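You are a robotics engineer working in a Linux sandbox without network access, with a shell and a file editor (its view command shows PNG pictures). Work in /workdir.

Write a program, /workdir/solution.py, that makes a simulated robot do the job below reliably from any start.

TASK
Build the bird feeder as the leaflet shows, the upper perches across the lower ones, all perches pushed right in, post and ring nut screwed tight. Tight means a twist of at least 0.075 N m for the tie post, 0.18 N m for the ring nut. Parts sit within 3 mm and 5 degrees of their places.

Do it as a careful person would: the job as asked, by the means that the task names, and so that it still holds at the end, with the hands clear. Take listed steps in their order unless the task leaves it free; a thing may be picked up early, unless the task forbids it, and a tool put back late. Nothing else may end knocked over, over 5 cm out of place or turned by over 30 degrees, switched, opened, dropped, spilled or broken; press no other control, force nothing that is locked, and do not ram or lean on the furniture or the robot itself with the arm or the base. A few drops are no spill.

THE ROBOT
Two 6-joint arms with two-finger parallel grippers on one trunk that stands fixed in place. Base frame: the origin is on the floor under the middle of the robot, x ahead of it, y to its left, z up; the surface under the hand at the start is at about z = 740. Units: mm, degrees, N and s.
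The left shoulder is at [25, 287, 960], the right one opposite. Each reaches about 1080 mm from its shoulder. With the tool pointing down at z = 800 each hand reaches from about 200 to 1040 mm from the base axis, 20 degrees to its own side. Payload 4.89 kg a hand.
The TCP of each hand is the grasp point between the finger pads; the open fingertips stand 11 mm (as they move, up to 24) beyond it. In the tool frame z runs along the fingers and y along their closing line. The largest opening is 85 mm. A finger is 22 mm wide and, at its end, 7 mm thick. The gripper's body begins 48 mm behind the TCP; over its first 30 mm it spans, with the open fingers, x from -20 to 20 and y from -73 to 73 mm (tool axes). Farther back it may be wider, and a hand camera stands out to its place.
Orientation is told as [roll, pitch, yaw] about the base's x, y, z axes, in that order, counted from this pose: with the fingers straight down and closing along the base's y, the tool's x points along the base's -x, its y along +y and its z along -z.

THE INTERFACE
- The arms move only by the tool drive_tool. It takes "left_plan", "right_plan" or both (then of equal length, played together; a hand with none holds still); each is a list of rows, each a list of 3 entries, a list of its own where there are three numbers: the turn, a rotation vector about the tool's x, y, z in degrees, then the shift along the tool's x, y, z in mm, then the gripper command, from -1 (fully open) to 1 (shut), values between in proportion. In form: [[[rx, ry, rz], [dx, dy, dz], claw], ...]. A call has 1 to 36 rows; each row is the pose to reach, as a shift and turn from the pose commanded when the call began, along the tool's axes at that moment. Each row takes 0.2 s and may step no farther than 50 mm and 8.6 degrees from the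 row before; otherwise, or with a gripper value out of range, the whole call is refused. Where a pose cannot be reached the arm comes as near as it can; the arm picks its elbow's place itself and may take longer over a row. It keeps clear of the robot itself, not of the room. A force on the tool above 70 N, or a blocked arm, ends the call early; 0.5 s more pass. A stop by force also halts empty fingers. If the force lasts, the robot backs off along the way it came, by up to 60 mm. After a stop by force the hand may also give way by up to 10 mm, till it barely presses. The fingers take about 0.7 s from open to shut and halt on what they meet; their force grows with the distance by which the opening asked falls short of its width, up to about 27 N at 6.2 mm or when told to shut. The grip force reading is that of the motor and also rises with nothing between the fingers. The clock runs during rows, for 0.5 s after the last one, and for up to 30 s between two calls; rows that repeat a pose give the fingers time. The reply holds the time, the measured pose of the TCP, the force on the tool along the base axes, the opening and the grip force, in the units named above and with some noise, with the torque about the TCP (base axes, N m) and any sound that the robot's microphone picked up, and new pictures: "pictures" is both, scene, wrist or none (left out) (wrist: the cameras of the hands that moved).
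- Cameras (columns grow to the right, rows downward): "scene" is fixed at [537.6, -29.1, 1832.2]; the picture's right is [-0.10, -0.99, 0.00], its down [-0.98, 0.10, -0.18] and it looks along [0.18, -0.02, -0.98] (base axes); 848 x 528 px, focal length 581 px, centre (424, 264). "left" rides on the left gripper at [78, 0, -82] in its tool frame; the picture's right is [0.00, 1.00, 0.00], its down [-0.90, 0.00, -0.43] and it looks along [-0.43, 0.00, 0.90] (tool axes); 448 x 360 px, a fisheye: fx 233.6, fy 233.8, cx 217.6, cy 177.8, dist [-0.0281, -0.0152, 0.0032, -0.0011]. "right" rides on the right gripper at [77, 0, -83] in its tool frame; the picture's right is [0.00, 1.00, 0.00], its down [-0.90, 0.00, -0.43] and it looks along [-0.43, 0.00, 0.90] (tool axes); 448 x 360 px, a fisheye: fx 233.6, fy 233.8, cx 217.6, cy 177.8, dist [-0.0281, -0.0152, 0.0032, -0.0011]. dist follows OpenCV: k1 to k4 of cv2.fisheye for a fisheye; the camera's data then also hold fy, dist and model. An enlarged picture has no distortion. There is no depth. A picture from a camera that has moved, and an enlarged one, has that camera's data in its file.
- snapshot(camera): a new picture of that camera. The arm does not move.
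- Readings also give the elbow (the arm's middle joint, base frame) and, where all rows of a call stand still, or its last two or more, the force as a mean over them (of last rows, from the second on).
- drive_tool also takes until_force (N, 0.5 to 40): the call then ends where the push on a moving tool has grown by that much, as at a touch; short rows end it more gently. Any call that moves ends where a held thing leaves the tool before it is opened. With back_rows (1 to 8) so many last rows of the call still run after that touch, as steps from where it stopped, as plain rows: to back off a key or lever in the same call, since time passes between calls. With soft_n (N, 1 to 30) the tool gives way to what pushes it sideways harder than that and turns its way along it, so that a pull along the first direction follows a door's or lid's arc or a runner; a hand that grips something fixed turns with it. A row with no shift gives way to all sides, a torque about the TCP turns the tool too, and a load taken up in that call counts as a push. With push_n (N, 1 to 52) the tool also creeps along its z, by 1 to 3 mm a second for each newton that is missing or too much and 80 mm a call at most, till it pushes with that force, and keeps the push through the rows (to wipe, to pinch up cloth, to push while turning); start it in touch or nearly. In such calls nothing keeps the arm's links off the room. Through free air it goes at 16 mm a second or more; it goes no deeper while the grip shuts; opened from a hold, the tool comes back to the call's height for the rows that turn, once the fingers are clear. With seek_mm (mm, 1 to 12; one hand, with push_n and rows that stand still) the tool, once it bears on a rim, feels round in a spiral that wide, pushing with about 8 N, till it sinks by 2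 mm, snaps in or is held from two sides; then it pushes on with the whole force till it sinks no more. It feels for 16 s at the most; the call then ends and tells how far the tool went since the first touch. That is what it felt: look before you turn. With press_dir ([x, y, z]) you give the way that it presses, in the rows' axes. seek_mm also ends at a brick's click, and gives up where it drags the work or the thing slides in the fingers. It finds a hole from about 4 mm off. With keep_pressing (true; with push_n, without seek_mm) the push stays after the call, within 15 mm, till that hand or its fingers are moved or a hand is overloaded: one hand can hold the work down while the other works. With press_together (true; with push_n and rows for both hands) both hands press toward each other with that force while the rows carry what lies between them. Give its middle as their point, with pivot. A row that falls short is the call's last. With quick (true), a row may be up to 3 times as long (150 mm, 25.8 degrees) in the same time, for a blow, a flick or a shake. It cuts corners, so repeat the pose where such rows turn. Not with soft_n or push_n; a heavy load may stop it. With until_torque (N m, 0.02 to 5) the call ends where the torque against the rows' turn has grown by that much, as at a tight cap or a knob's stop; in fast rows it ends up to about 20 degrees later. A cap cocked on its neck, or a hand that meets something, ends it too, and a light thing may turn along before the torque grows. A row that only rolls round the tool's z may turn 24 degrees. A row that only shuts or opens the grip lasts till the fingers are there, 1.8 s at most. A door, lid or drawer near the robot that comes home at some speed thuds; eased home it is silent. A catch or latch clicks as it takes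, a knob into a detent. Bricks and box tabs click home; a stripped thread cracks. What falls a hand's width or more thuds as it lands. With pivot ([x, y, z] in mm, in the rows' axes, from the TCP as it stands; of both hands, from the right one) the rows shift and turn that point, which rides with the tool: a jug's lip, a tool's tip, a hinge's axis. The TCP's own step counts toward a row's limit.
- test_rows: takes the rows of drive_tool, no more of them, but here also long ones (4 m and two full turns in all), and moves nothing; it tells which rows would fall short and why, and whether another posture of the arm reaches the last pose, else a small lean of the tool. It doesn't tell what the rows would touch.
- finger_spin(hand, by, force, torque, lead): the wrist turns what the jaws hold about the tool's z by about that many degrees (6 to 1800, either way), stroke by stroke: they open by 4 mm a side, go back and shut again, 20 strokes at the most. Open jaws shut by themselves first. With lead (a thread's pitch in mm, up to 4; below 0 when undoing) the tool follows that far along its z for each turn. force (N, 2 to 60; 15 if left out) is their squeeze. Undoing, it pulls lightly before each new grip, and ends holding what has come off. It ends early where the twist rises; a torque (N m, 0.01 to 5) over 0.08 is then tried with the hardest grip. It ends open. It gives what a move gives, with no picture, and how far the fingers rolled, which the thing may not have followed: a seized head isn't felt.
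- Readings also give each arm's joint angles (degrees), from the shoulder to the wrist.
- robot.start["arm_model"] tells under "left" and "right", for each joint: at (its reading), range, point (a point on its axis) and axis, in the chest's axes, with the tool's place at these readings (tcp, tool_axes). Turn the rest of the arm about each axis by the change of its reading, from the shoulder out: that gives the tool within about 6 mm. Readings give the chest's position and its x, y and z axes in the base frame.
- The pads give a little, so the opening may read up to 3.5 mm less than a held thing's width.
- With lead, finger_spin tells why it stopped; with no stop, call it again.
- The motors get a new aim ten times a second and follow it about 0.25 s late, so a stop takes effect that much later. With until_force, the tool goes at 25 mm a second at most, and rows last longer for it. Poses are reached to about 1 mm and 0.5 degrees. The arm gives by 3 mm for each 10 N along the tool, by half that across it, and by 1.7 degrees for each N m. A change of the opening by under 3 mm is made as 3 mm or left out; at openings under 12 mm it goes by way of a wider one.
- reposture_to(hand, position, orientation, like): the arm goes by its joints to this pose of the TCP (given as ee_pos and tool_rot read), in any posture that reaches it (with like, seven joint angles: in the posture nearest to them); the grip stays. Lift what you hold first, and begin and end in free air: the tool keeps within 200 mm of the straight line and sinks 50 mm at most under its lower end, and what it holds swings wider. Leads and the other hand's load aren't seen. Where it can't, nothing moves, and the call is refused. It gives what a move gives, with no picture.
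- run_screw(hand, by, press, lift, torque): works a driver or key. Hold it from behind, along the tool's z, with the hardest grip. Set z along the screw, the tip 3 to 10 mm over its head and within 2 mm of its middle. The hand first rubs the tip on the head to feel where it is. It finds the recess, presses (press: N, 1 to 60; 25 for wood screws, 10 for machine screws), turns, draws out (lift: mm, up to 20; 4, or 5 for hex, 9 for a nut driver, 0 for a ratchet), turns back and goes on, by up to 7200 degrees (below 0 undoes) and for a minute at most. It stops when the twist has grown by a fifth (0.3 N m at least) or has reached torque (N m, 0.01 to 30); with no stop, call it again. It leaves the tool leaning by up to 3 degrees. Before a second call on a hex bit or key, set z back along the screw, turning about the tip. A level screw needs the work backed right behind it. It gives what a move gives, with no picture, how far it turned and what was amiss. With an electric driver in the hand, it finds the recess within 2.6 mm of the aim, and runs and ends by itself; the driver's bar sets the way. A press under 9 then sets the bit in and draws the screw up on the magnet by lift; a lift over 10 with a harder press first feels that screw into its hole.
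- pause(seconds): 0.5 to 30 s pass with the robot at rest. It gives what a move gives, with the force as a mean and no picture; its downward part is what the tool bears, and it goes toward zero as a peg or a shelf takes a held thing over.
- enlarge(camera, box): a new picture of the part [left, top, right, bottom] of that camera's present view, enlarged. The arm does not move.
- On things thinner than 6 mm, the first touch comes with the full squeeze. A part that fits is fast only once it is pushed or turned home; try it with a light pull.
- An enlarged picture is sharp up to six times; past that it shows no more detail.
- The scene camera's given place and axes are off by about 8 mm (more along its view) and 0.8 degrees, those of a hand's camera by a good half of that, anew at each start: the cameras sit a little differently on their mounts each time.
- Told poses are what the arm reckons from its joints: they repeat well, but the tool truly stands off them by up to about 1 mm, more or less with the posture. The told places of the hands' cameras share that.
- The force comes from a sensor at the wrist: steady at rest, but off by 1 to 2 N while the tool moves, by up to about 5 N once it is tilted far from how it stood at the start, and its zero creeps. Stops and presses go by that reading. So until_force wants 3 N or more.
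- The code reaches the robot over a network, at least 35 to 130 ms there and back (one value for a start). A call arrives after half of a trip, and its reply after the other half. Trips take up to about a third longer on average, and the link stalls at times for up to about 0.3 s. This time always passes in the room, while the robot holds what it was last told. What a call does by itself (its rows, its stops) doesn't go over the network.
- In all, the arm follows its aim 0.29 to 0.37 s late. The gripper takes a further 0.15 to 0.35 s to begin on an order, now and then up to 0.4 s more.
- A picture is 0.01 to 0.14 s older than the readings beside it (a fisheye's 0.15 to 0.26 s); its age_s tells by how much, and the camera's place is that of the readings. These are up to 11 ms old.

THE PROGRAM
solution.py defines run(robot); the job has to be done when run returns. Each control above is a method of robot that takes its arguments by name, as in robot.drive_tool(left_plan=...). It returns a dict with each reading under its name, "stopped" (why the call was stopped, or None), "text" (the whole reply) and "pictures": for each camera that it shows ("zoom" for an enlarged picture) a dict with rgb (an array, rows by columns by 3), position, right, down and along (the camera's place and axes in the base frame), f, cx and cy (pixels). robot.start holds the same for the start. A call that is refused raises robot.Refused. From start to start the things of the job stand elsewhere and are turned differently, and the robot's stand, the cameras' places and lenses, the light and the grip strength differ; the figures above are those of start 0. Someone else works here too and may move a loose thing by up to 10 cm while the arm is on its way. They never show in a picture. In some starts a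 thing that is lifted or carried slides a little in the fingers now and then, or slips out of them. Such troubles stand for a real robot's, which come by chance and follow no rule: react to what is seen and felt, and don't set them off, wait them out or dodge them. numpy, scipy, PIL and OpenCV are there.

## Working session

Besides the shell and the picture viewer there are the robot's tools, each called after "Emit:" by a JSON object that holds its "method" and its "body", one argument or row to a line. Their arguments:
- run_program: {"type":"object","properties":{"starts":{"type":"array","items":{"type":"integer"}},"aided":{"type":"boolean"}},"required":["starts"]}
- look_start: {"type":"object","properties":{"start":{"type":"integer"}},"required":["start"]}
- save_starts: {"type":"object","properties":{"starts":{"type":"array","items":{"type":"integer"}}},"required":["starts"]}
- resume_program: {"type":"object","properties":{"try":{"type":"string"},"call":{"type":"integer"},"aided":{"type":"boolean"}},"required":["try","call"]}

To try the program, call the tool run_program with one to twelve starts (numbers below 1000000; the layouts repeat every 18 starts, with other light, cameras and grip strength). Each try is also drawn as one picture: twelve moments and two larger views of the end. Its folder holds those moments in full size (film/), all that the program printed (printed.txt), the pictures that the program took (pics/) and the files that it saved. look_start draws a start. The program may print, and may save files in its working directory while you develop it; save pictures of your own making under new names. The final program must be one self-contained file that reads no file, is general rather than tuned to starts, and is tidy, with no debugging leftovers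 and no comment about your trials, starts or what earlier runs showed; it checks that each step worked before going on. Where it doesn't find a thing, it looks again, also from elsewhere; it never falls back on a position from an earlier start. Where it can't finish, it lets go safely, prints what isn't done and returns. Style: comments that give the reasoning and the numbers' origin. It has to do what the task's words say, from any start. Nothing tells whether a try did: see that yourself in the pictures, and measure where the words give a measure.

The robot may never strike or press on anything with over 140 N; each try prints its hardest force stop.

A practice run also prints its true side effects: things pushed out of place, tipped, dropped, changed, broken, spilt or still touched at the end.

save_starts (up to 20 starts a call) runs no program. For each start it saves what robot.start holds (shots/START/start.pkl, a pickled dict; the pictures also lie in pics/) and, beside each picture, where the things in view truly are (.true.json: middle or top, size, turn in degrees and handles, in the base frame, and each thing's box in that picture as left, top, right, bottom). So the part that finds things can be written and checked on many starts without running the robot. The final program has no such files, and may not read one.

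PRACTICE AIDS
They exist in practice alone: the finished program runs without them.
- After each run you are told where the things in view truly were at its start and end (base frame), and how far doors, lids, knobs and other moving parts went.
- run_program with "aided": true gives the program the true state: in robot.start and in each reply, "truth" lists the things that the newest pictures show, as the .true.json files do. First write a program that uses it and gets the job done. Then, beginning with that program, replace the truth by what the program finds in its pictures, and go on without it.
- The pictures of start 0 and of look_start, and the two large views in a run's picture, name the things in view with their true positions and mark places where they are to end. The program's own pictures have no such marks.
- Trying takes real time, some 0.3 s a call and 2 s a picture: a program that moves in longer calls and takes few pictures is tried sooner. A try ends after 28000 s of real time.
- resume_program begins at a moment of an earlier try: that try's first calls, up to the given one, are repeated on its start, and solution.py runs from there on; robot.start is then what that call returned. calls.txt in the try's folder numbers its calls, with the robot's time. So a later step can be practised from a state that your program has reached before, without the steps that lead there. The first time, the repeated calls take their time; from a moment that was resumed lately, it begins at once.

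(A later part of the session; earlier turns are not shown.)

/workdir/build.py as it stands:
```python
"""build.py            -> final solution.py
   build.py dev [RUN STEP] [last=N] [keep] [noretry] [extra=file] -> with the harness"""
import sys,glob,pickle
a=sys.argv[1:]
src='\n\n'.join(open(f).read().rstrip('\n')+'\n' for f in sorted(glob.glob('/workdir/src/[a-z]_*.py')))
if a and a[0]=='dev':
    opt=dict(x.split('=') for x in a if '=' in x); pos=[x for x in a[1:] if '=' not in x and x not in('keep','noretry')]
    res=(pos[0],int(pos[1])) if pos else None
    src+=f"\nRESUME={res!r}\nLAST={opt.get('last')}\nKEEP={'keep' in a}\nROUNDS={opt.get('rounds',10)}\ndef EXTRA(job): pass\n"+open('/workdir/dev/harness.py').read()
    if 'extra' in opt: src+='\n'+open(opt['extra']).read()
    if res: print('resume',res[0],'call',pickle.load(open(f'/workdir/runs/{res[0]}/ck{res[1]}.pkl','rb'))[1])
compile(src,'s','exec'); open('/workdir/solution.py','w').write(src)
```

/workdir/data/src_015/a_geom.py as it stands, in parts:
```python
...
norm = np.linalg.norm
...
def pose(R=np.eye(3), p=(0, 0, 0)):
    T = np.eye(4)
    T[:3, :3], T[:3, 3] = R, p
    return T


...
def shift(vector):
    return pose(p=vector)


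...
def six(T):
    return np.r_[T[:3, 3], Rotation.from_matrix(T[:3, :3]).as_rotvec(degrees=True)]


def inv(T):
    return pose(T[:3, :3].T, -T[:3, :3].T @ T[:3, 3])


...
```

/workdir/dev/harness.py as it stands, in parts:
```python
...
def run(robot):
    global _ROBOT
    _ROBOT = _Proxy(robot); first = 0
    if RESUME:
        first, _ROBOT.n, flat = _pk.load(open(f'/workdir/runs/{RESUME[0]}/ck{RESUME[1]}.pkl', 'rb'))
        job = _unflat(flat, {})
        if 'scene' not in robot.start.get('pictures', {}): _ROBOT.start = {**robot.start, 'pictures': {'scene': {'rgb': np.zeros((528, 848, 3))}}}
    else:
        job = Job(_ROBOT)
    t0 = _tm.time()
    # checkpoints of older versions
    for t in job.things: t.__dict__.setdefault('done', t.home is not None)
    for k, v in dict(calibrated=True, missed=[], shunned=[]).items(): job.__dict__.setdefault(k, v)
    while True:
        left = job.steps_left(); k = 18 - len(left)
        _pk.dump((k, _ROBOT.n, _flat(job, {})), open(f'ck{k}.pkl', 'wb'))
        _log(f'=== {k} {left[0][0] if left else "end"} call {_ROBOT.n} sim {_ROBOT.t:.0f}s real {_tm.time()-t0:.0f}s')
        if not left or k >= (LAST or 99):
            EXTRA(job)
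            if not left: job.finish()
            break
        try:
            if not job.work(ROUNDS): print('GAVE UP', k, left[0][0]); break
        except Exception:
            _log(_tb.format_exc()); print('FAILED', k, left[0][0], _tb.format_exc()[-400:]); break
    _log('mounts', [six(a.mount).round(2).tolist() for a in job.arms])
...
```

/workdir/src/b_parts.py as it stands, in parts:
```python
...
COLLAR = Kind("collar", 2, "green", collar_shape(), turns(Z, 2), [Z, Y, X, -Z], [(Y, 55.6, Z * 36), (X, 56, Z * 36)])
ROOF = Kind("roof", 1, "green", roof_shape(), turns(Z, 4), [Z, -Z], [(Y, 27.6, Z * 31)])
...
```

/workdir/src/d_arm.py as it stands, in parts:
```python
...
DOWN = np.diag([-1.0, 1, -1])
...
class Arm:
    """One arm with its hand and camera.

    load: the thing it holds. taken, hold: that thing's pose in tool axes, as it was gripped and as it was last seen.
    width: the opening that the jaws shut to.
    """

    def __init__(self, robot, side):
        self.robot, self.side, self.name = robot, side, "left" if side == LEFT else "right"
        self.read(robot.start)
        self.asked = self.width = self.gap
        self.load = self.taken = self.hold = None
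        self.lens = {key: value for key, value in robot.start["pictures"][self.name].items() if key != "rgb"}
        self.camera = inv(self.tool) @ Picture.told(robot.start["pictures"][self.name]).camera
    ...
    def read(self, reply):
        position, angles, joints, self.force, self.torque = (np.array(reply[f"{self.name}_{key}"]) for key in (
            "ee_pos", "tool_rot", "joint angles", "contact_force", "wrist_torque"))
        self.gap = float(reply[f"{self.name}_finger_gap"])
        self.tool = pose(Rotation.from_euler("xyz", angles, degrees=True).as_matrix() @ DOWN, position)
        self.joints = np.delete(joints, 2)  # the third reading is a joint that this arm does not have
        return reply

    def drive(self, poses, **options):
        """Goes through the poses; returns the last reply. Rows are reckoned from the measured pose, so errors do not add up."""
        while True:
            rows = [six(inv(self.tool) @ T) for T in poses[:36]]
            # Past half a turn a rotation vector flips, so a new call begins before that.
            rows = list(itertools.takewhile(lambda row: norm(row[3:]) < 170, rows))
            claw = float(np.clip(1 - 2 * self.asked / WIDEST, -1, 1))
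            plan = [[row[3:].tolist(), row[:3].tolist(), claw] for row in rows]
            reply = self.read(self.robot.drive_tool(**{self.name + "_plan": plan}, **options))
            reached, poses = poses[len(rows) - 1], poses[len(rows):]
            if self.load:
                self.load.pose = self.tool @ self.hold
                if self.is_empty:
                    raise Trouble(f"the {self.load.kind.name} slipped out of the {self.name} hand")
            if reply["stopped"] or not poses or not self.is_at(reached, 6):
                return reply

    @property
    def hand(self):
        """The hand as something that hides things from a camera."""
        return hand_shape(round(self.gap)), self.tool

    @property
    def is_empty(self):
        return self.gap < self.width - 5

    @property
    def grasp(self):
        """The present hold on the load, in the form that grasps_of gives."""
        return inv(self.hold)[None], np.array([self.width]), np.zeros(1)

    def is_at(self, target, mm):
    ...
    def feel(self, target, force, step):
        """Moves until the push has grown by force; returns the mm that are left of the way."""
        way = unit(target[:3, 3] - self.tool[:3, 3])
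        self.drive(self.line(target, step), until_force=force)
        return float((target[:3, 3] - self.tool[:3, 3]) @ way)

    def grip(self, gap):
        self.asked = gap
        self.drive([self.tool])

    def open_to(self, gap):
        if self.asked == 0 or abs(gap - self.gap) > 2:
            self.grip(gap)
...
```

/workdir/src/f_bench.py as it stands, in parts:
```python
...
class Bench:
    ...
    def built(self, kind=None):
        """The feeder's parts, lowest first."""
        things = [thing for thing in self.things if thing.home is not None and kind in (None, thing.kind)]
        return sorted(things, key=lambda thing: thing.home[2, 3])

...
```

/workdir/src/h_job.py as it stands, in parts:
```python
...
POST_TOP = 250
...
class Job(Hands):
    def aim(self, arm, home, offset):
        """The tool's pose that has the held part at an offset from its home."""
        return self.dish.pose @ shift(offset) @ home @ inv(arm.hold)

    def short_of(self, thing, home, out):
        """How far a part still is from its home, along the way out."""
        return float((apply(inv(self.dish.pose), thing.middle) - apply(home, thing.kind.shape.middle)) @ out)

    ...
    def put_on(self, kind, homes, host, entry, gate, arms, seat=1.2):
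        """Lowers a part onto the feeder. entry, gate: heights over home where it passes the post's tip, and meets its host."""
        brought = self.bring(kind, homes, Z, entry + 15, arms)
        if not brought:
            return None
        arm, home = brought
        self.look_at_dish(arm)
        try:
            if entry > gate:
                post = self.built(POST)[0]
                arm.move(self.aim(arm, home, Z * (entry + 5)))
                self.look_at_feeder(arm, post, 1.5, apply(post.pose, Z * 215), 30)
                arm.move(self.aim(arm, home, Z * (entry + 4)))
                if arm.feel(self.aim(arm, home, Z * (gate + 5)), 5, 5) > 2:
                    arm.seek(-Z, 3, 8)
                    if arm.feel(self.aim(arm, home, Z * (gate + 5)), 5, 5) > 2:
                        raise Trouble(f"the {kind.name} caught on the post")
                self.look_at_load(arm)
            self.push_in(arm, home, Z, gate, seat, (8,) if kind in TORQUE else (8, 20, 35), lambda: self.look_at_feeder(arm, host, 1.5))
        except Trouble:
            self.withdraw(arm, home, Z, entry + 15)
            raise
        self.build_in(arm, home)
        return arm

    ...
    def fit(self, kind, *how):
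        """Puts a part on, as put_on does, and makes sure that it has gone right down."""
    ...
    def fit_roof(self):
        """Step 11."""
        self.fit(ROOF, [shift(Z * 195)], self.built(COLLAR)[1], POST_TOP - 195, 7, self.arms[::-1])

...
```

```bash
cd /workdir; cat src/c_vision.py; cat dev/mock.py
```

```text
# -------------------------------------------------------------------- vision
# A part is located by laying the lines of its shape onto the edges in a picture.

TABLE, TRAY, RACK_TOP = 740, 749, 756  # heights of what the parts lie on
LIKELY, SURE = .3, .47  # fits of the right part score from 0.4 to 0.8, those on mere clutter up to about 0.3


def sample(image, xy):
    return cv2.remap(image, np.ascontiguousarray(xy, np.float32), None, cv2.INTER_LINEAR)


class Picture:
    """A picture without distortion, with its camera's pose (x right, y down, z along the view)."""

    def __init__(self, rgb, camera, f, centre):
        self.rgb, self.camera, self.f, self.centre = rgb, camera, f, np.asarray(centre, float)
        self.eye = camera[:3, 3]
        self.size = np.array(rgb.shape[1::-1])
        self.cells = {}

    @staticmethod
    def told(data):
        axes = Rotation.from_matrix(np.c_[data["right"], data["down"], data["along"]]).as_matrix()
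        return Picture(data["rgb"], pose(axes, data["position"]), data["f"], [data["cx"] - .5, data["cy"] - .5])

    def seen_from(self, camera):
        return Picture(self.rgb, camera, self.f, self.centre)

    def project(self, points):
        p = apply(inv(self.camera), points)
        return p[..., :2] / np.maximum(p[..., 2:], 1) * self.f + self.centre

    def scale(self, point):
        """Pixels per mm at a point."""
        return self.f / max(apply(inv(self.camera), point)[2], 1)

    def at_height(self, xy, z):
        ray = np.r_[(np.asarray(xy) - self.centre) / self.f, 1] @ self.camera[:3, :3].T
        return self.eye + ray * (z - self.eye[2]) / ray[2]

    def around(self, point, radius):
        """The cut-out that shows what is within radius of a point."""
        middle, half = np.clip(self.project(point), 0, self.size), radius * self.scale(point) + 8
        (left, top), (right, bottom) = np.clip([middle - half, middle + half], 0, self.size).astype(int)
        return Picture(self.rgb[top:bottom, left:right], self.camera, self.f, self.centre - [left, top])

    def shrunk(self, times):
        times = max(1, round(times))
        rgb = cv2.resize(self.rgb, None, fx=1 / times, fy=1 / times, interpolation=cv2.INTER_AREA)
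        return Picture(rgb, self.camera, self.f / times, (self.centre + .5) / times - .5)

    @cached_property
    def coarse(self):
        """The picture at about a pixel per mm of the table."""
        return self.shrunk(self.scale(self.at_height(self.size / 2, TRAY)))

    def silhouette(self, shape, T, margin=0):
        mask = np.zeros(self.rgb.shape[:2], np.uint8)
        width = round(2 * margin * self.scale(T[:3, 3]))
        for corners in shape.solids:
            hull = cv2.convexHull(self.project(apply(T, corners)).round().astype(np.int32))
            cv2.fillConvexPoly(mask, hull, 1)
            if width:
                cv2.polylines(mask, [hull], True, 1, width)
        return mask > 0

    def without(self, known):
        """The picture with the edges of known things, given as (shape, pose), wiped out."""
        copy, free = self.seen_from(self.camera), np.ones(self.rgb.shape[:2], bool)
        for shape, T in known:
            if not shape.clear:
                free &= ~self.silhouette(shape, T, 1)
        gx, gy, grain = self.slopes
        copy.slopes = gx * free[..., None], gy * free[..., None], grain
        return copy

    @cached_property
    def slopes(self):
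        """Colour gradients, and their usual size. The root makes the grain equal in light and shade."""
        tone = cv2.GaussianBlur(np.sqrt(self.rgb.astype(np.float32) + 10), (0, 0), .9)
        gx, gy = (cv2.Sobel(tone, cv2.CV_32F, *d, scale=1 / 8) for d in ((1, 0), (0, 1)))
        return gx, gy, float(np.median(np.sqrt((gx ** 2 + gy ** 2).sum(2)))) + .005

    @cached_property
    def colours(self):
        """Masks by colour. Hues are log ratios to green, set so that the table's wood reads alike in any light."""
        tone = np.log(cv2.blur(self.rgb, (3, 3)).astype(np.float32) + 4)
        light = tone[..., 1]
        red, blue = tone[..., 0] - light, tone[..., 2] - light
        wood = (red > 0) & (blue > -.75) & (blue < -.12)
        if wood.mean() > .1:
            # Under a warm light the walls and the floor pass as well; the wood is the yellower half.
            wood &= blue < blue[wood].mean()
            red, blue = red - np.median(red[wood]) + .17, blue - np.median(blue[wood]) - .37
        around = cv2.resize(cv2.medianBlur(cv2.resize(self.rgb[..., 1], (128, 128)), 15), tuple(self.size))
        green, yellow = (red < -.15) & (blue < -.1), (red > -.05) & (blue < -.8)
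        return {"green": green, "yellow": yellow, "wood": (red > 0) & (blue < -.19) & ~yellow,
                "black": (light < np.log(around + 4.0) - .4) & ~green & ~yellow,
                "white": (blue > -.19) & (light > np.median(light) - .2) & ~green, "grey": blue > -.09, "any": ~green & ~yellow}

    def lines(self, shape, T, blockers=(), every=1):
        """The shape's line points that show: place, pixel, direction across the line, pixels per mm of shift."""
        points, directions = shape.outline(apply(inv(T), self.eye), every)
        points = apply(T, points)
        xy = self.project(points)
        normals = np.cross(directions @ T[:3, :3].T, unit(points - self.eye))
        keep = (xy > 3).all(1) & (xy < self.size - 4).all(1) & (norm(normals, axis=1) > .25)
        for other, at in blockers:
            keep[keep] = ~other.hides(apply(inv(at), points[keep]), apply(inv(at), self.eye))
        points, normals = points[keep], normals[keep]
        across = normals @ self.camera[:3, :2]
        length = norm(across, axis=1, keepdims=True)
        lever = normals / length * self.f / ((points - self.eye) @ self.camera[:3, 2:3])
        return points, xy[keep], across / length, lever

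    def edges_near(self, xy, across, reach):
        """Offset and strength (0 to 1) of the best edge within reach pixels of each line point."""
        steps = np.arange(-reach - 1, reach + 2)
        track = xy[:, None] + steps[:, None] * across[:, None]
        along = (across[:, ::-1] * [1, -1])[:, None]
        gx, gy = (sum(sample(g, track + k * along) for k in (-2, 0, 2)) / 3 for g in self.slopes[:2])
        nx, ny = across.T[:, :, None, None]
        power = norm(gx * nx + gy * ny, axis=2)
        clean = np.maximum(power - norm(gx * ny - gy * nx, axis=2) - self.slopes[2], 0)[:, 1:-1]
        before, here, after = power[:, :-2], power[:, 1:-1], power[:, 2:]
        peak = (here >= before) & (here > after)
        offset = steps[1:-1] + peak * .5 * (before - after) / np.minimum(before - 2 * here + after, -1e-6)
        strength = peak * clean / (clean + 3 * self.slopes[2])
        best = np.arange(len(xy)), np.argmax(strength * np.exp(-(offset / reach) ** 2), axis=1)
        return offset[best], strength[best]

    def edge_cells(self, cell):
        """Edge strength in eight directions, pooled over cells; less its local mean, so clutter does not count."""
        if cell not in self.cells:
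            gx, gy, grain = self.slopes
            xx, xy, yy = ((a * b).sum(2) for a, b in ((gx, gx), (gx, gy), (gy, gy)))
            maps = []
            for a in np.arange(8) * np.pi / 8:
                c, s = float(np.cos(a)), float(np.sin(a))
                power = np.maximum(c * c * xx + 2 * c * s * xy + s * s * yy, 0)
                clean = np.maximum(np.sqrt(power) - 1.5 * np.sqrt(np.maximum(xx + yy - power, 0)) - grain, 0)
                clean = cv2.dilate(cv2.blur(clean / (clean + 3 * grain), (3, 3)), np.ones((cell | 1, cell | 1)))
                pooled = cv2.blur(clean, (cell, cell))[cell // 2::cell, cell // 2::cell]
                maps.append(pooled - .7 * cv2.blur(pooled, (9, 9)))
            self.cells[cell] = np.array(maps)
        return self.cells[cell]

    def votes(self, shape, poses, cell, n, blockers=()):
        """For each pose, how well its lines meet edges when it is slid by up to n cells each way."""
        padded = np.pad(self.edge_cells(cell), ((0, 0), (n, n), (n, n)))
        windows = np.lib.stride_tricks.sliding_window_view(padded, (2 * n + 1, 2 * n + 1), (1, 2))
        for T in poses:
            _, xy, across, _ = self.lines(shape, T, blockers, every=len(shape.points) // 450 + 1)
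            direction = np.round(np.arctan2(across[:, 1], across[:, 0]) / np.pi * 8).astype(int) % 8
            u, v = np.minimum((xy + .5) // cell, np.array(windows.shape[2:0:-1]) - 1).astype(int).T
            yield windows[direction, v, u].sum(0) / (len(xy) + 10)

    def search(self, shape, poses, radius, spread, step, blockers=()):
        """Slides each pose over the picture in steps, by up to radius; (vote, pose) at its best place, best first.

        spread (3x3) weighs the shifts in space that would give the same shift in the picture.
        """
        middle = apply(poses[0], shape.middle)
        cell = max(2, round(step * self.scale(middle)))
        n = int(radius * self.scale(middle) / cell) + 1
        J = (self.project(middle + np.eye(3)) - self.project(middle)).T
        to_space = spread @ J.T @ np.linalg.inv(J @ spread @ J.T)
        found = []
        for T, votes in zip(poses, self.votes(shape, poses, cell, n, blockers)):
            dv, du = np.unravel_index(votes.argmax(), votes.shape)
            found.append((float(votes.max()), shift(to_space @ (np.array([du, dv]) - n) * cell) @ T))
        return sorted(found, key=lambda f: -f[0])

    def likeness(self, shape, poses, height, within):
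        """For each pixel, the best vote for one of the poses (with their middle at that height) lying there."""
        cell, n = 2 if shape.radius < 30 else 3, 22  # the perspective is taken to be the same over a tile of n cells each way
        rows, columns = self.edge_cells(cell).shape[1:]
        tiles = list(itertools.product(range(n, rows + n, 2 * n + 1), range(n, columns + n, 2 * n + 1)))
        spots = [self.at_height(np.array([u, v]) * cell, height) for v, u in tiles]
        trials = [(tile, shift(spot * [1, 1, 0]) @ T) for tile, spot in zip(tiles, spots) if within(spot, 70) for T in poses]
        best = np.zeros((rows + 2 * n + 1, columns + 2 * n + 1), np.float32)
        for ((v, u), _), votes in zip(trials, self.votes(shape, [T for _, T in trials], cell, n)):
            tile = best[v - n:v + n + 1, u - n:u + n + 1]
            np.maximum(tile, votes, out=tile)
        return cv2.resize(best, None, fx=cell, fy=cell)[:self.size[1], :self.size[0]]


class Fit:
    """A shape's pose in a picture, refined from start by least squares on its edges.

    What is known beforehand: the pose is near expected, within sigma (three shifts, three turns) about frame.
    score is the share of the shape's lines that lie on a clear edge; weight is the fit's information matrix.
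    """

    def __init__(self, picture, shape, start, expected, frame, sigma, blockers=(), reaches=(8, 6, 4, 3, 2, 2)):
        self.pose, self.score, self.merit, self.count = start, 0.0, -1.0, 0
        prior = np.diag(1 / np.square(sigma))
        for reach in reaches:
            points, xy, across, lever = picture.lines(shape, self.pose, blockers)
            if len(xy) < 20:
                return
            offset, strength = picture.edges_near(xy, across, reach)
            off = six(inv(frame) @ self.pose @ inv(expected) @ frame)
            here = frame @ shift(off[:3])
            lever = lever @ frame[:3, :3]
            J = np.c_[lever, np.radians(np.cross(apply(inv(here), points), lever))]
            step = np.zeros(6)
            for _ in range(4):
                # Neighbouring points share their errors, so each counts for less than its half pixel of scatter.
                w = .4 * strength / (1 + ((offset - J @ step) / (.3 * reach)) ** 2) ** 2
                self.weight = J.T @ (J * w[:, None])
                step = np.linalg.solve(self.weight + prior, J.T @ (w * offset) - prior @ off)
            self.pose = about(here, motion(step)) @ self.pose
        self.count = len(xy)
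        self.score = float(np.sum(strength * np.exp(-(offset - J @ step) ** 2)) / (len(xy) + 10))
        self.merit = self.score - .004 * float(off @ prior @ off)


def locate(picture, shape, expected, frame, sigma, blockers=(), tries=24, keep=4):
    """The best Fit near an expected pose. It starts from many poses, as parallel edges can trap a single start."""
    sigma = np.asarray(sigma, float)
    draws = np.random.default_rng(0).uniform(-1.6, 1.6, (tries, 6)) * sigma
    draws[0] = 0
    spread = frame[:3, :3] @ np.diag(sigma[:3] ** 2) @ frame[:3, :3].T
    poses = [about(frame, motion(d)) @ expected for d in draws]
    found = picture.search(shape, poses, 3.5 * sigma[:3].max(), spread, min(shape.radius / 22, 2), blockers)
    starts = [expected] + [T for _, T in found[:keep]]
    return max((Fit(picture, shape, T, expected, frame, sigma, blockers) for T in starts), key=lambda fit: fit.merit)


def resting_poses(kind, up, floor):
    """The kind lying on a level floor with the given direction up, middle over the origin, in 6 degree steps of turn."""
    lying = turn(unit(np.cross(up, Z) if abs(up[2]) < 1 else X) * angle(up, Z)) @ shift(-kind.shape.middle)
    lying = shift(Z * (floor - apply(lying, kind.shape.corners)[:, 2].min())) @ lying
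    repeats = sum(np.allclose(S[:3, :3] @ up, up) for S in kind.alike)
    return [turn(Z * a) @ lying for a in np.arange(0, 360 / repeats, 6 if repeats < ROUND else 360)]


def overlap(a, at_a, b, at_b):
    """Do two shapes claim the same space, or one stand within the other?"""
    apart = norm(apply(at_a, a.middle) - apply(at_b, b.middle))
    if apart > a.radius + b.radius:
        return False
    if a is b and apart < .9 * np.ptp(a.corners, axis=0).min():
        return True
    for shape, other, T in ((a, b, inv(at_b) @ at_a), (b, a, inv(at_a) @ at_b)):
        if np.mean(other.distance(apply(T, shape.points[::7])) < -.5) > .04:
            return True
    return False


def near_alike(kind, A, B, mm, degrees):
    """Are two poses of a part the same, within limits, if its symmetry is allowed for?"""
    if norm(apply(A, kind.shape.middle) - apply(B, kind.shape.middle)) > mm:
        return False
    return any(np.trace((inv(A) @ B @ S)[:3, :3]) > 1 + 2 * np.cos(np.radians(degrees)) for S in kind.alike)


def recognise(picture, kind, ups, spot, known):
    """The best Fit of a part that lies near a spot with one of the given directions up, or None.

    known: (shape, pose) of what is accounted for. Their edges are no evidence for another part.
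    """
    shape = kind.shape
    near = picture.around(spot, 2.1 * shape.radius + 10)
    if near.size.min() < 24:
        return None
    known = [(other, T) for other, T in known if norm(apply(T, other.middle) - spot) < other.radius + 2 * shape.radius + 150]
    near = near.shrunk(near.scale(spot) * shape.radius / 110).without(known)
    blockers = [(other, T) for other, T in known if other.radius > 40 and not other.clear]
    floor = (RACK_TOP if kind is PERCH else TRAY) - 3
    # A part that lies across a tray's rim leans, the more the smaller it is.
    lean, fits = min(22, 600 / shape.radius), []
    for leans in ([Z * 0], [rot(Z * a) @ X * lean for a in range(0, 360, 60)]):
        trials = []
        for up in ups:
            poses = [shift(spot * [1, 1, 0]) @ T for T in resting_poses(kind, up, floor)[::1 + len(leans) // 6]]
            poses = [about(shift(apply(T, shape.middle)), turn(way)) @ T for T in poses for way in leans]
            found, taken = near.search(shape, poses, shape.radius, np.diag([1, 1, 1e-4]), shape.radius / 25), []
            for vote, T in found[:10]:
                if vote > .75 * found[0][0] and not any(near_alike(kind, T, other, 8, 14) for _, other in taken):
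                    taken.append((vote, T))
            trials += taken[:3]
        trials.sort(key=lambda trial: -trial[0])
        for vote, T in trials[:10]:
            if vote < .6 * trials[0][0]:
                break
            for _ in range(2):
                fit = locate(near, shape, T, shift(apply(T, shape.middle)), [3, 3, 5, .4 * lean, .4 * lean, 3], blockers, 30, 2)
                T = fit.pose
                if fit.score < .2:
                    break
            if fit.count and not any(overlap(shape, T, *other) for other in known):
                shown = fit.count / (len(near.lines(shape, T)[0]) + 1)
                coloured = picture.coarse.colours[kind.colour][picture.coarse.silhouette(shape, T)]
                # A plain side of a part fits many things, so a view with few lines counts for less.
                plain = min(len(shape.outline(apply(inv(T), near.eye))[0]) / (.5 * len(shape.points)), 1) ** .6
                fit.merit = fit.score * min(shown / .6, 1) * plain - max(0, .25 - coloured.sum() / (len(coloured) + 1))
                fits.append(fit)
        if not .25 < max((fit.merit for fit in fits), default=0) < SURE or shape.radius > 100:
            break
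    return max(fits, key=lambda fit: fit.merit, default=None)


def find(picture, kind, wanted, known, within):
    """Fits of up to wanted parts of a kind that lie loose in a picture, best first.

    within(point, margin) tells whether a part may lie at a point.
    """
    shape, coarse, fits = kind.shape, picture.coarse, []
    width = int(min(shape.radius, 60) * coarse.scale(coarse.at_height(coarse.size / 2, TRAY))) | 1
    telling = kind.colour in ("green", "yellow", "white")
    # Edges alone are weak evidence, so a part without a telling colour is first sought as it usually lies.
    for ups, least in [(kind.ups, LIKELY)] if telling else [(kind.ups[:1], LIKELY), (kind.ups[1:], SURE)]:
        if len(fits) >= wanted or not ups:
            break
        poses = [T for up in ups for T in resting_poses(kind, up, TRAY)]
        height, looks = apply(poses[0], shape.middle)[2], 0
        if telling:
            lure = coarse.colours[kind.colour].astype(np.float32)
        else:
            lure = coarse.without(known).likeness(shape, poses[::1 + len(poses) // 20], height, within)
        for other, T in known:
            lure[coarse.silhouette(other, T, 3 * telling)] = 0
        for _ in range(400):
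            heat = cv2.blur(lure, (width, width)) if telling else lure
            row, column = np.unravel_index(heat.argmax(), heat.shape)
            sure = [(shape, fit.pose) for fit in fits if fit.merit > SURE]
            if len(sure) >= wanted or heat.max() < .04 or looks >= 12 + 3 * wanted:
                break
            spot = coarse.at_height([column, row], height)
            looks += within(spot, 20)
            fit = within(spot, 20) and recognise(picture, kind, ups, spot, known + sure)
            if fit and fit.merit > least and within(apply(fit.pose, shape.middle), 10):
                rivals = [other for other in fits if overlap(shape, fit.pose, shape, other.pose)]
                if all(other.merit < fit.merit for other in rivals):
                    fits = [other for other in fits if other not in rivals] + [fit]
                if fit.merit > SURE and fit in fits:
                    # What was found may be a neighbour of what drew the look, so the spot stays open.
                    lure[coarse.silhouette(shape, fit.pose, 3)] = 0
                    continue
            cv2.circle(lure, (int(column), int(row)), int(.7 * width), 0, -1)
    return sorted(fits, key=lambda fit: -fit.merit)[:wanted]


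class Table:
    """The table top, from a picture of it: its front edge, the wall at its left end, and where it is bare."""

    def __init__(self, picture, dish):
        self.xs, self.ys = np.arange(400, 1400, 4.0), np.arange(-1000, 1000, 4.0)
        xy = picture.coarse.project(block(self.xs, self.ys, (TABLE,))).reshape(len(self.xs), -1, 2)
        # Seams and knots are no obstacles, hence the median.
        wood, grey = (cv2.medianBlur(sample(picture.coarse.colours[name].astype(np.uint8), xy), 5) > 0 for name in ("wood", "grey"))
        self.bare = ~grey
        # The trays leave a rim of bare wood along the front edge, and the floor before it has none.
        across = wood[:, np.abs(self.ys - dish[1]) < 300].mean(1)
        self.front = min(self.xs[np.argmax(across > .6)], dish[0] - 70)
        along = wood[(self.xs > self.front) & (self.xs < self.front + 450)].mean(0)
        self.wall = max(self.ys[along > .4].max(initial=0), dish[1] + 450)
        self.end = min(self.ys[along > .4].min(initial=0), dish[1] - 450)

    def holds(self, point, margin):
        return bool(self.front - margin < point[0] < self.front + 650 + margin and self.end - margin < point[1] < self.wall + margin)
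"""planning only: a kinematic robot and perfect looks"""
from lab import *
import traceback, lab
lab._log=lambda *a:None
K={k.name:k for k in KINDS}; K['holder']=POST
class Rob:
    class Refused(Exception): pass
    def __init__(s,n):
        s.start=pickle.load(open(f'../shots/{n}/start.pkl','rb')); s.rep={k:v for k,v in s.start.items() if k!='pictures'}; s.rows=0; s.calls=0
    def drive_tool(s,**kw):
        nm='left' if 'left_plan' in kw else 'right'; sd=1 if nm=='left' else -1; s.calls+=1
        T0=pose(Rotation.from_euler('xyz',s.rep[nm+'_tool_rot'],degrees=True).as_matrix()@DOWN,s.rep[nm+'_ee_pos']); P=T0
        for r,d,c in kw[nm+'_plan']:
            T=T0@pose(rot(r),d); D=six(inv(P)@T); s.rows+=1
            assert norm(D[:3])<=50 and norm(D[3:])<=8.6,D
            P=T
            if np.isnan(joints_for(sd,T)[0]): s.out=getattr(s,'out',0)+1
        if kw.get('until_force') and s.job:
            a=s.job.left if sd==1 else s.job.right
            if a.load and a.load.home is None:
                low=apply(T@a.hold,a.load.kind.shape.corners)[:,2].min()
                if low<746: T=shift(Z*(746-low))@T
        g=(1-c)*42.5
        s.rep.update({nm+'_ee_pos':T[:3,3],nm+'_tool_rot':Rotation.from_matrix(T[:3,:3]@DOWN).as_euler('xyz',degrees=True),nm+'_finger_gap':g if g>0 else s.w[nm],'stopped':None})
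        return dict(s.rep)
    def finger_spin(s,**k): return {**s.rep,"stopped":"torque asked for","text":""}
class M(Job):
    def first_look(s):
        for arm in s.arms: arm.move(parking(arm),40)
        F=pickle.load(open(f'../data/found{s.n}.pkl','rb')); s.things=[Thing(K[nm],T) for nm,T in F]
        s.things+=[Thing(HOLDER,T) for nm,T in F if nm=='holder']
        s.dish=s.things[0]; s.dish.pose=level(s.dish.pose); s.dish.pose[2,3]=740; s.dish.home=np.eye(4)
        s.table=Table(scene(s.n).seen_from(pickle.load(open('../data/poses.pkl','rb'))[s.n][0]),s.dish.middle)
        s.calibrated=True
    def check(s,*a): s.set_feeder(s.dish.pose); return 0
    def scout(s,kind): raise Trouble('missing')
    def look_at_part(s,*a): pass
    def look_at_feeder(s,*a): return True
    def look_at_load(s,*a): pass
    def close_on(s,arm,tool,width): s.robot.w[arm.name]=width; Job.close_on(s,arm,tool,width)
_choose=choose; last=[None]
def choose(side,grasps,sites,limit=np.inf):
    p=_choose(side,grasps,sites,limit)
    if p: costs.append(('LR'[side<0],p[0],len(sites),[round(angle(T[:3,2],-Z)) for T in p[2]]))
    return p
import lab; lab.choose=choose
import builtins
for n in map(int,sys.argv[1:]):
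    r=Rob(n); r.w={}; j=M(r); j.n=n; r.job=j; line=[]; t00=time.time()
    for _ in range(26):
        if not j.steps_left(): break
        name,step=j.steps_left()[0]
        costs=[]; t0=time.time(); pr=builtins.print; builtins.print=lambda *a,**k:None
        try: step()
        except Trouble as e: line.append(f'{name}: {e}'); break
        finally: builtins.print=pr
        c=[x for x in costs if x[2]==2][-1:] or costs[-1:]
        w=max([x[1] for x in costs if x[2]==1],default=0)
        if c: line.append(f"{name[:3]}{c[0][0]}{c[0][1]:.0f}/{w:.0f}@{'>'.join(map(str,c[0][3]))}"+(f'({time.time()-t0:.0f}s)' if time.time()-t0>12 else ''))
    print(n,j.dish.pose[:2,3].round(),*line,f'calls {r.calls} rows {r.rows} out {getattr(r,"out",0)} {time.time()-t00:.0f}s',flush=True)
```

```bash
cd /workdir; python3 - <<'E'
import re
def sub(f,a,b,n=1):
    s=open(f).read(); assert s.count(a)>=1,(f,a); open(f,'w').write(s.replace(a,b) if n==0 else s.replace(a,b,n))
f='src/d_arm.py'
sub(f,'''    width: the opening that the jaws shut to.
''','''    width: the opening that the jaws shut to. aimed: where the tool would stand if nothing pushed on it.
''')
sub(f,'''        self.tool = pose(Rotation.from_euler("xyz", angles, degrees=True).as_matrix() @ DOWN, position)''','''        self.tool = self.aimed = pose(Rotation.from_euler("xyz", angles, degrees=True).as_matrix() @ DOWN, position)''')
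sub(f,'''        """Goes through the poses; returns the last reply. Rows are reckoned from the measured pose, so errors do not add up."""
        while True:
            rows = [six(inv(self.tool) @ T) for T in poses[:36]]
''','''        """Goes through the poses; returns the last reply."""
        while True:
            # In free air the rows are reckoned from the measured pose, so that errors do not add up.
            rows = [six(inv(self.aimed if self.is_pressing else self.tool) @ T) for T in poses[:36]]
''')
sub(f,'''            reached, poses = poses[len(rows) - 1], poses[len(rows):]
''','''            reached, poses = poses[len(rows) - 1], poses[len(rows):]
            if not reply["stopped"] and "push_n" not in options:
                self.aimed = reached
''')
sub(f,'''    @property
    def grasp(self):''','''    @property
    def is_pressing(self):
        """The arm gives by 1.5 to 3 mm for each 10 N, so that a push shows as a lag behind its aim."""
        return 1.5 < norm((self.aimed - self.tool)[:3, 3]) < 25 and norm(self.force) > 5

    @property
    def grasp(self):''')
sub(f,'''    def grip(self, gap):
        self.asked = gap
''','''    def grip(self, gap):
        if self.is_pressing:
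            # The push is eased off first, or the hand would lunge as it lets go.
            self.drive([self.tool] * 2)
        self.asked, self.aimed = gap, self.tool
''')
f='src/h_job.py'
sub(f,'''                    if arm.feel(self.aim(arm, home, Z * (gate + 5)), 5, 5) > 2:
                        raise''','''                    if self.short_of(arm.load, home, Z) > gate + 7 and arm.feel(self.aim(arm, home, Z * (gate + 5)), 5, 5) > 2:
                        raise''')
sub(f,'''self.fit(ROOF, [shift(Z * 195)], self.built(COLLAR)[1], POST_TOP - 195, 7, self.arms[::-1])''','''self.fit(ROOF, [shift(Z * 195)], self.dish, POST_TOP - 195, 7, self.arms[::-1], 2.5)''')
E
cat >> dev/harness.py <<'E'
E
sed -i 's/^    for k, v in dict(calibrated=True, missed=\[\], shunned=\[\]).items(): job.__dict__.setdefault(k, v)/&\n    for a in job.arms: a.__dict__.setdefault("aimed", a.tool)/' dev/harness.py
python3 build.py dev 016_start0 15 keep rounds=2; W=220 ./lg 016 15 | head -60
```

```text
resume 016_start0 call 469
=== 15 roof call 469 sim 1092s real
 plan R 4.4 z[0. -0. -1.] x[-1. 0.1 -0.1] z[0.3 -0. -1. ] x[-1. 0. -0.3]
 plan L None
 plan R 4.4 z[0. -0. -1.] x[-1. 0.1 -0.1] z[0.3 -0. -1. ] x[-1. 0. -0.3]
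 #470 1100s l 25 p[349. 398.7 979. ] r[0. -0. 0.] F[0.8 -0.3 -0.9] g66.9
 #471 1105s r 21 p[947.3 -339.6 859.7] r[-2. -3. -3.] F[-0.3 -0.7 0. ] g22.4
 #472 1107s r 1 p[947.3 -339.8 859.8] r[-2. -3. -3.] F[-0.3 -0.9 0.1] g38.4
 #473 fit roof 0.50 n558 at [939.7 -341.4 766.8] moved [-1. 1.6 2.3 0.1 0.3 -0.1] vs truth [-0.3 1.6 1.8]
 plan R 4.5 z[0. -0. -1.] x[-1. 0.1 -0. ] z[0.3 -0. -1. ] x[-1. 0. -0.3]
 #474 1108s r 2 p[946.7 -338.6 863. ] r[-2. -3. -3.] F[-0.4 -0.7 -0.8] g38.4
 #475 1112s r 16 {'until_force': 5} p[949.2 -340.7 797.8] r[-2. -3. -3.] F[-0.4 -0.5 0.1] g38.4
 #476 1113s r 1 p[949.2 -340.7 797.9] r[-2. -3. -3.] F[0.1 -0.2 0.1] g28.0
 #477 1116s r 9 p[950.1 -340.9 842.9] r[-2. -3. -3.] F[0.3 -0.5 -2.1] g28.0
 plan R 0.0 z[0.3 -0. -1. ] x[-1. -0. -0.3]
 #478 1121s r 22 p[698.1 -53.3 1055.2] r[-0. -15. 0.] F[-0.6 -0.8 -1.6] g28.0
 #479 fit roof 0.41 n416 at [695.4 -52.6 1022.6] moved [-0. 0.9 0.2 -0.2 -0. -0. ] vs truth [-0.6 0.4 1.6]
 #479 fit roof 0.42 n415 at [695.4 -52.5 1022.5] moved [-0. 1. 0.3 -0.1 -0.1 0. ] vs truth [-0.6 0.5 1.5]
 #480 fit dish 0.54 n395 at [694.4 -53.7 753.6] moved [-0.3 1.1 -0.3 -0. 0. -0.2] vs truth [0.4 0.3 -0.4]
 #481 1123s r 2 p[697.1 -54.1 1045.6] r[-0. -15. -0.] F[-0.7 -1.7 -2. ] g28.0
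 #482 fit post 0.00 n0 at [694.6 -53.7 872.6] moved [0. 0. -0. 0. 0. 0.] vs truth [0.6 0.3 -0.4]
 #483 1125s r 2 p[698.2 -54.2 1043.9] r[-0. -15. -0.] F[-0.7 -1.3 -1.9] g28.0
 #484 1127s r 12 {'until_force': 5} p[697.1 -54.3 1017. ] r[-0. -15. 0.] F[-1.1 -1.6 -2.2] g28.0 STOP: the force on the tool changed by as much as was asked
 #485 1146s r 2 {'push_n': 8, 'seek_mm': 3, 'press_dir': [0.263873049965373, 0.0050503877563724715, 0.9645441965433634]} p[695.8 -54.9 985.1] r[-0. -16. 2.] F[1.8 0.8 5.7] g28.0 the right tool went since the first touch:
 #486 1148s r 5 {'until_force': 5} p[696.1 -55.2 992.8] r[-1. -15. -1.] F[-0.3 -1. -2.5] g28.0
 #487 1152s r 15 {'until_force': 12} p[696.1 -55.8 1055.8] r[-1. -15. -1.] F[0. -1.2 -2.4] g28.0
!!! roof: the roof caught on the post
 #488 1154s r pause {'seconds': 1} p[696.1 -55.8 1055.7] r[-1. -15. -1.] F[-0.2 -1. -2.2] g28.0
 plan R 2.1 z[0.3 -0. -1. ] x[-1. -0. -0.3]
 #489 1160s r 24 p[945. -488.9 833.7] r[-0. -15. -0.] F[-0.7 -1. -2.1] g28.0
 #490 1164s r 25 {'until_force': 4} p[946.2 -488.1 792.2] r[-0. -15. -0.] F[-0.2 -1.8 -0.4] g28.0 STOP: the force on the tool changed by as much as was asked
 #491 1166s r 1 p[946.2 -488.1 792.2] r[-0. -15. -0.] F[-0.9 -1.6 0.1] g39.2
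 #492 1168s r 9 p[929.7 -487.4 855.3] r[-0. -15. -0.] F[-0.5 -1.1 -0.6] g39.2
 #493 1173s r 20 p[348.5 -401.9 978.8] r[0. -0. 0.] F[0.2 -0.3 -0.6] g39.2
 #494 1174s r 2 p[350.7 -399.9 979.5] r[0. 0. 0.] F[0.2 -0.1 -0.3] g39.2
 #510 fit feeder 0.43 n889 at [694.6 -55. 864.8] moved [0.6 -1. 0.2 0.1 -0.2 1.7] vs truth [-0.4 0. -8.2]
 #510 fit leaflet 0.83 n191 at [1091.8 -19.8 875.8] moved [-0. -0. 0.1 0. -0. 0. ]
 #510 fit roof 0.59 n618 at [944.4 -488.4 757.7] moved [0.8 -1. -1.9 -0.4 -0.5 4.1] vs truth [0.4 -0.4 -0.3]
 #510 fit ring nut 0.52 n240 at [675.9 -336.6 758.5] moved [-0. 0. -0. -0.3 -0. -0.4]
 #510 fit washer 0.70 n157 at [766.6 -360.5 750.8] moved [-0. -0. 0.1 -0.3 0.3 -0. ] vs truth [0.6 -0.5 -2.2]
 plan R 3.3 z[0. -0. -1.] x[-1. -0.1 -0. ] z[0. 0. -1.] x[-1. -0. -0.]
 plan L None
 plan R 3.3 z[0. -0. -1.] x[-1. -0.1 -0. ] z[0. 0. -1.] x[-1. -0. -0.]
 #511 1183s r 22 p[943.6 -488.7 853.8] r[-0. -0. 4.] F[-0.1 -0.9 -0.4] g39.2
 #512 fit roof 0.59 n506 at [944. -487.5 759.4] moved [-0.5 0.9 1.7 0.2 0.1 0.1] vs truth [-0. 0.5 1.4]
 #512 fit roof 0.50 n506 at [944.2 -487.6 758.4] moved [-0.3 -0.2 0.4 -0.2 -0.2 -0. ] vs truth [0.2 0.4 0.4]
 plan R 3.3 z[0. 0. -1.] x[-1. -0.1 -0. ] z[0. 0. -1.] x[-1. -0. -0.]
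 #513 1184s r 2 p[943.7 -487.6 855.3] r[-0. -0. 4.] F[-0.3 -0.5 -0.8] g39.2
 #514 1188s r 15 {'until_force': 5} p[943.9 -486.8 791.2] r[0. -0. 4.] F[-0.3 0. -0.4] g39.2
 #515 1189s r 1 p[943.8 -486.7 790.9] r[0. 0. 4.] F[-0.5 0.2 -0.1] g28.0
 #516 1192s r 9 p[943.9 -486.8 836.1] r[0. 0. 4.] F[0. -0.2 -1.8] g28.0
 plan R 0.0 z[-0. 0. -1.] x[-1. -0. 0.]
 #517 1198s r 24 p[692.3 -55.3 1054.5] r[0. 0. 1.] F[0.4 -0.2 -1.6] g28.0
 #518 fit roof 0.41 n389 at [692.3 -54.9 1022.8] moved [0.1 1. 0.2 -0.6 0. 0.2] vs truth [-0.7 0.1 1.8]
 #518 fit roof 0.42 n386 at [692.3 -54.8 1022.7] moved [0.1 1. 0.3 -0.7 -0. 0.2] vs truth [-0.7 0.2 1.7]
 #519 fit dish 0.54 n275 at [694.8 -54.4 753.7] moved [-0.2 0.3 -0.3 -0. -0.1 0.3] vs truth [-0.2 0.6 -0.3]
 #520 1199s r 2 p[695.1 -54.4 1044.4] r[-0. 0. 2.] F[0.5 -0.5 -1.4] g28.0
 #521 fit post 0.00 n0 at [694.7 -54.4 872.7] moved [0. 0. 0. 0. 0. 0.] vs truth [-0.3 0.6 -0.3]
 #522 1201s r 2 p[695.2 -54.6 1042.8] r[-1. 0. 2.] F[-0.2 0. -1.4] g28.0
 #523 1204s r 12 {'until_force': 5} p[693.7 -54.2 996.8] r[-0. 0. 1.] F[-0.2 -0.3 -1.4] g28.0
 #524 fit roof 0.42 n384 at [693.6 -54.1 965.3] moved [0.1 1. 0. -0.6 0.1 0.2] vs truth [-0.4 -0.1 1.3]
```

Emit:
{"method": "resume_program", "body": {
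  "try": "016_start0",
  "call": 469,
  "aided": true
}}

```text
start 0: the program ran to its end; ended at 1138 s after 19 calls; force stops 0; side effects: none; picture: runs/017_start0/film.png
truly, at the start (base frame, mm): seed dish middle [792.0, 3.0, 754.0], turned -99.0 degrees; port collar middle [874.0, 362.0, 781.0], turned 66.0 degrees; feeding port middle [783.0, 351.0, 763.0], turned 136.0 degrees; perch middle [661.0, -253.0, 762.0], turned -85.0 degrees; feeding port middle [680.0, 87.0, 754.0], turned 24.0 degrees; perch middle [703.0, -249.0, 762.0], turned -85.0 degrees; seed tube middle [772.0, 281.0, 769.0], turned 72.0 degrees; port collar middle [881.0, 211.0, 781.0], turned -30.0 degrees; feeding port middle [700.0, 375.0, 763.0], turned 79.0 degrees; perch middle [745.0, -245.0, 762.0], turned -85.0 degrees; feeding port middle [715.0, 118.0, 752.0], turned 38.0 degrees; perch middle [787.0, -241.0, 762.0], turned -85.0 degrees; seed tube middle [754.0, 194.0, 769.0], turned -92.0 degrees; feeder roof middle [940.0, -343.0, 765.0], turned 176.0 degrees; rain washer middle [766.0, -360.0, 753.0], turned -103.0 degrees; tie post middle [776.0, -402.0, 866.0], turned -85.0 degrees
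truly, at the end (base frame, mm): seed dish middle [715.0, -66.0, 754.0], turned 178.0 degrees; port collar middle [938.0, 169.0, 768.0], turned 139.0 degrees; feeding port middle [748.0, -67.0, 800.0], turned -2.0 degrees; perch middle [764.0, -68.0, 775.0], turned -1.0 degrees; feeding port middle [680.0, 87.0, 754.0], turned 24.0 degrees; perch middle [721.0, -156.0, 758.0], turned 90.0 degrees; seed tube middle [715.0, -66.0, 834.0], turned -2.0 degrees; port collar middle [715.0, -66.0, 790.0], turned 178.0 degrees; feeding port middle [682.0, -65.0, 800.0], turned 178.0 degrees; perch middle [665.0, -64.0, 775.0], turned 179.0 degrees; feeding port middle [715.0, 118.0, 752.0], turned 38.0 degrees; perch middle [787.0, -241.0, 762.0], turned -85.0 degrees; seed tube middle [754.0, 194.0, 769.0], turned -92.0 degrees; feeder roof middle [940.0, -343.0, 765.0], turned 176.0 degrees; rain washer middle [766.0, -360.0, 753.0], turned -103.0 degrees; tie post middle [715.0, -66.0, 873.0], turned -73.0 degrees
roof: the left arm was stopped on its way (fell short)
roof: the right arm was stopped on its way (fell short)
GAVE UP 15 roof
```

```bash
cd /workdir; wc -l runs/015_start0/calls.txt runs/016_start0/calls.txt runs/017_start0/calls.txt; head -3 runs/016_start0/calls.txt | cut -c1-200; grep -n "===" runs/016_start0/log.txt; sed -n '465,472p' runs/016_start0/calls.txt | cut -c1-200; tail -2 runs/016_start0/calls.txt | cut -c1-200; cat runs/016_start0/printed.txt | head; W=200 ./lg 017 15 | head -12
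```

```text
  196 runs/015_start0/calls.txt
  530 runs/016_start0/calls.txt
  488 runs/017_start0/calls.txt
 1214 total
1 2.9 s drive_tool
2 4.8 s drive_tool
3 8.0 s drive_tool
1:=== 7 perch 2 call 196 sim 0s real 0s
72:=== 8 tube 1 call 240 sim 630s real 230s
110:=== 9 collar 2 call 263 sim 677s real 308s
176:=== 10 port 3 call 312 sim 753s real 439s
222:=== 11 port 4 call 342 sim 827s real 565s
265:=== 12 perch 3 call 371 sim 897s real 682s
321:=== 13 perch 4 call 403 sim 954s real 879s
390:=== 14 tube 2 call 447 sim 1048s real 1181s
425:=== 15 roof call 469 sim 1092s real 1242s
465 1088.1 s drive_tool
466 1089.7 s drive_tool
467 1092.2 s drive_tool
468 1092.3 s enlarge
469 1092.7 s enlarge
470 1100.2 s drive_tool
471 1105.3 s drive_tool
472 1106.7 s drive_tool
529 1213.7 s drive_tool
530 1216.3 s drive_tool
collar 2: the collar slipped out of the left hand
roof: the roof caught on the post
roof: the right arm was stopped on its way (fell short)
GAVE UP 15 roof
=== 15 roof call 469 sim 0s real
 plan R 4.4 z[0. -0. -1.] x[-1. 0.1 -0.1] z[0.3 -0. -1. ] x[-1. 0. -0.3]
 plan L None
 plan R 4.4 z[0. -0. -1.] x[-1. 0.1 -0.1] z[0.3 -0. -1. ] x[-1. 0. -0.3]
 #470 1099s l 25 p[359.2 415.8 997.3] r[-1. -0. -9.] F[0.3 0.1 -0.6] g66.9
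!!! roof: the left arm was stopped on its way (fell short)
 #471 1101s l 3 p[349.6 399.6 980.8] r[0. 0. 0.] F[0.5 0.9 -0.8] g66.9
 #487 fit feeder 0.30 n881 at [715.3 -65.8 865. ] moved [20.5 -11.3 0.1 -0.1 -0. -2.4] vs truth [0.3 0.2 -8. ]
 #487 fit leaflet 0.81 n191 at [1092.1 -19.8 875.7] moved [0.3 -0. 0. 0. -0. -0.1]
 #487 fit roof 0.61 n618 at [940.3 -342.6 765.8] moved [-0.4 0.3 1.2 0.1 0.1 0.1] vs truth [0.3 0.4 0.8]
 #487 fit ring nut 0.51 n240 at [675.9 -336.5 758.6] moved [-0. 0.1 0.1 -0.3 -0.1 -0.4]
 #487 fit washer 0.72 n156 at [766.6 -360.5 750.8] moved [-0. 0. 0.1 -0. 0.1 -0. ]
```

```bash
cd /workdir; W=230 ./lg 016 9 9 | head -40; cat runs/016_start0/calls.txt | sed -n '263,275p'; ls runs/016_start0 | head -30
```

```text
=== 9 collar 2 call 263 sim 677s real
 plan L 2.3 z[0.2 0.5 -0.9] x[-0.4 -0.8 -0.5] z[0.5 0. -0.9] x[-0.9 -0. -0.5]
 plan R None
 plan L 2.3 z[0.2 0.5 -0.9] x[-0.4 -0.8 -0.5] z[0.5 0. -0.9] x[-0.9 -0. -0.5]
 #264 684s l 25 p[856.6 324.2 859.4] r[0. -30. 66.] F[-3.9 -1.6 0.1] g66.9
 #265 fit collar 0.57 n851 at [875. 361. 780.9] moved [0.2 -0.4 -2. -0.2 -0. 0. ] vs truth [1. -1. -0.1]
 #265 fit collar 0.57 n851 at [875. 361. 780.9] moved [0. 0.1 -0.1 -0.1 0. -0. ] vs truth [1. -1. -0.1]
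 plan L 2.4 z[0.2 0.5 -0.9] x[-0.4 -0.8 -0.5] z[0.5 0. -0.9] x[-0.9 -0. -0.5]
 #266 686s l 2 p[858.3 323. 856.6] r[-0. -30. 67.] F[-3.8 -0.8 0.4] g66.9
 #267 690s l 15 {'until_force': 5} p[871.6 352.9 800.3] r[-0. -30. 66.] F[-3.9 -0.9 0.1] g66.9
 #268 692s l 1 p[871.8 352.9 800.4] r[0. -30. 66.] F[-3.5 -0.9 -0.1] g56.0
 #269 694s l 9 p[871.5 353.3 845.4] r[0. -30. 66.] F[-3.9 -0.5 -1.4] g56.0
 plan L 0.2 z[0.5 0. -0.9] x[-0.9 -0. -0.5]
 #270 696s l 19 p[849.1 211.2 925.5] r[0. -29. 46.] F[-3.5 0.2 -0.4] g4.5 STOP: the held thing left the tool
!!! collar 2: the collar slipped out of the left hand
 #271 698s r pause {'seconds': 1} p[351.2 -401. 979.9] r[0. 0. 0.] F[0. 0.1 -0.4] g22.4
 #272 699s l 1 p[849. 211.2 925.8] r[0. -29. 46.] F[-3.7 0.6 -0.7] g67.2
 #273 702s l 9 p[827.4 188. 983.2] r[0. -29. 46.] F[-4.2 0.1 -1.3] g67.2
 #274 707s l 20 p[350.4 400. 980.2] r[0. 0. 0.] F[0.5 0. 0. ] g67.2
 #290 fit feeder 0.53 n672 at [692.9 -65.5 864.9] moved [-0.1 0.4 -0. 0.1 0.2 -0.1] vs truth [0.9 -0.5 -8.1]
 #290 fit leaflet 0.83 n191 at [1091.8 -19.7 875.7] moved [-1.1 -0.4 0.6 0.2 -0.1 0.1]
 #290 fit roof 0.60 n618 at [940.7 -343. 764.6] moved [-1. 0.6 2.1 0.1 0.1 -0.1] vs truth [0.7 0. -0.4]
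 #290 fit port 0.60 n499 at [714.6 117.8 757.3] moved [0. 0. -0.1 -0. -0. -0. ] vs truth [-0.4 -0.2 5.3]
 #290 fit port 0.59 n266 at [681. 86.7 755.9] moved [0. 0.1 -0.4 0.3 0.1 0. ] vs truth [1. -0.3 1.9]
 #290 fit ring nut 0.30 n173 at [673. -336.5 757.6] moved [-6.3 -2.7 -0.1 0.3 -1.5 -2.1]
 #290 fit perch 0.68 n170 at [787.8 -241.5 759. ] moved [0. -0. -0. -0. 0. -0.] vs truth [0.8 -0.5 -3. ]
 #290 fit perch 0.66 n170 at [703.7 -248.8 761.3] moved [0.5 -1.1 0.1 0.3 0. 0. ] vs truth [0.7 0.2 -0.7]
 #290 fit washer 0.71 n156 at [766.6 -360.5 750.7] moved [-0. 0. 0.1 -0. 0. -0. ] vs truth [0.6 -0.5 -2.3]
 #290 fit tube 0.05 n645 at [755.6 194.1 769.3] moved [0.8 -0.1 0.2 0.9 0.4 -0.2]
 recognised collar 0.54 at [774.1 240.4 776.2] up [-0. 1. -0.]
 recognised ring nut 0.51 at [675.9 -336.6 758.5] up [0.9 0.3 -0.3]
 recognised tube 0.62 at [727.2 181.9 769.3] up [0. 0. 1.]
 plan L 3.3 z[0.2 0.7 -0.7] x[0.2 0.7 0.7] z[0. -0.7 -0.7] x[-0. 0.7 -0.7]
 plan R None
 plan L 3.3 z[0.2 0.7 -0.7] x[0.2 0.7 0.7] z[0. -0.7 -0.7] x[-0. 0.7 -0.7]
 #291 718s l 21 p[759.8 182. 848. ] r[-0. 45. -104.] F[-5.2 -0.7 0.4] g67.2
 #292 fit collar 0.47 n501 at [774.1 239.6 776.9] moved [0. -0.8 0.6 -0. -0.4 0.1] vs truth [1.1 -0.4 -0.1]
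 #292 fit collar 0.47 n502 at [774.1 239.6 776.8] moved [-0.1 0. 0. 0.1 -0.2 0.1] vs truth [1.1 -0.4 -0.2]
 #293 fit tube 0.51 n427 at [727.2 181.1 769.5] moved [-0. -0.7 0.2 0. 0.1 -0. ] vs truth [1.2 -0.9 0.5]
 plan L 3.3 z[0.2 0.7 -0.7] x[0.2 0.7 0.7] z[0. -0.7 -0.7] x[-0. 0.7 -0.7]
263 677.5 s enlarge
264 684.2 s drive_tool
265 684.3 s enlarge
266 685.8 s drive_tool
267 689.5 s drive_tool
268 691.5 s drive_tool
269 694.2 s drive_tool
270 696.1 s drive_tool
271 697.7 s pause
272 699.2 s drive_tool
273 701.8 s drive_tool
274 706.7 s drive_tool
275 706.8 s enlarge
calls.txt
ck10.pkl
ck11.pkl
ck12.pkl
ck13.pkl
ck14.pkl
ck15.pkl
ck7.pkl
ck8.pkl
ck9.pkl
film
film.png
fits
log.txt
pics
printed.txt
solution.py
```

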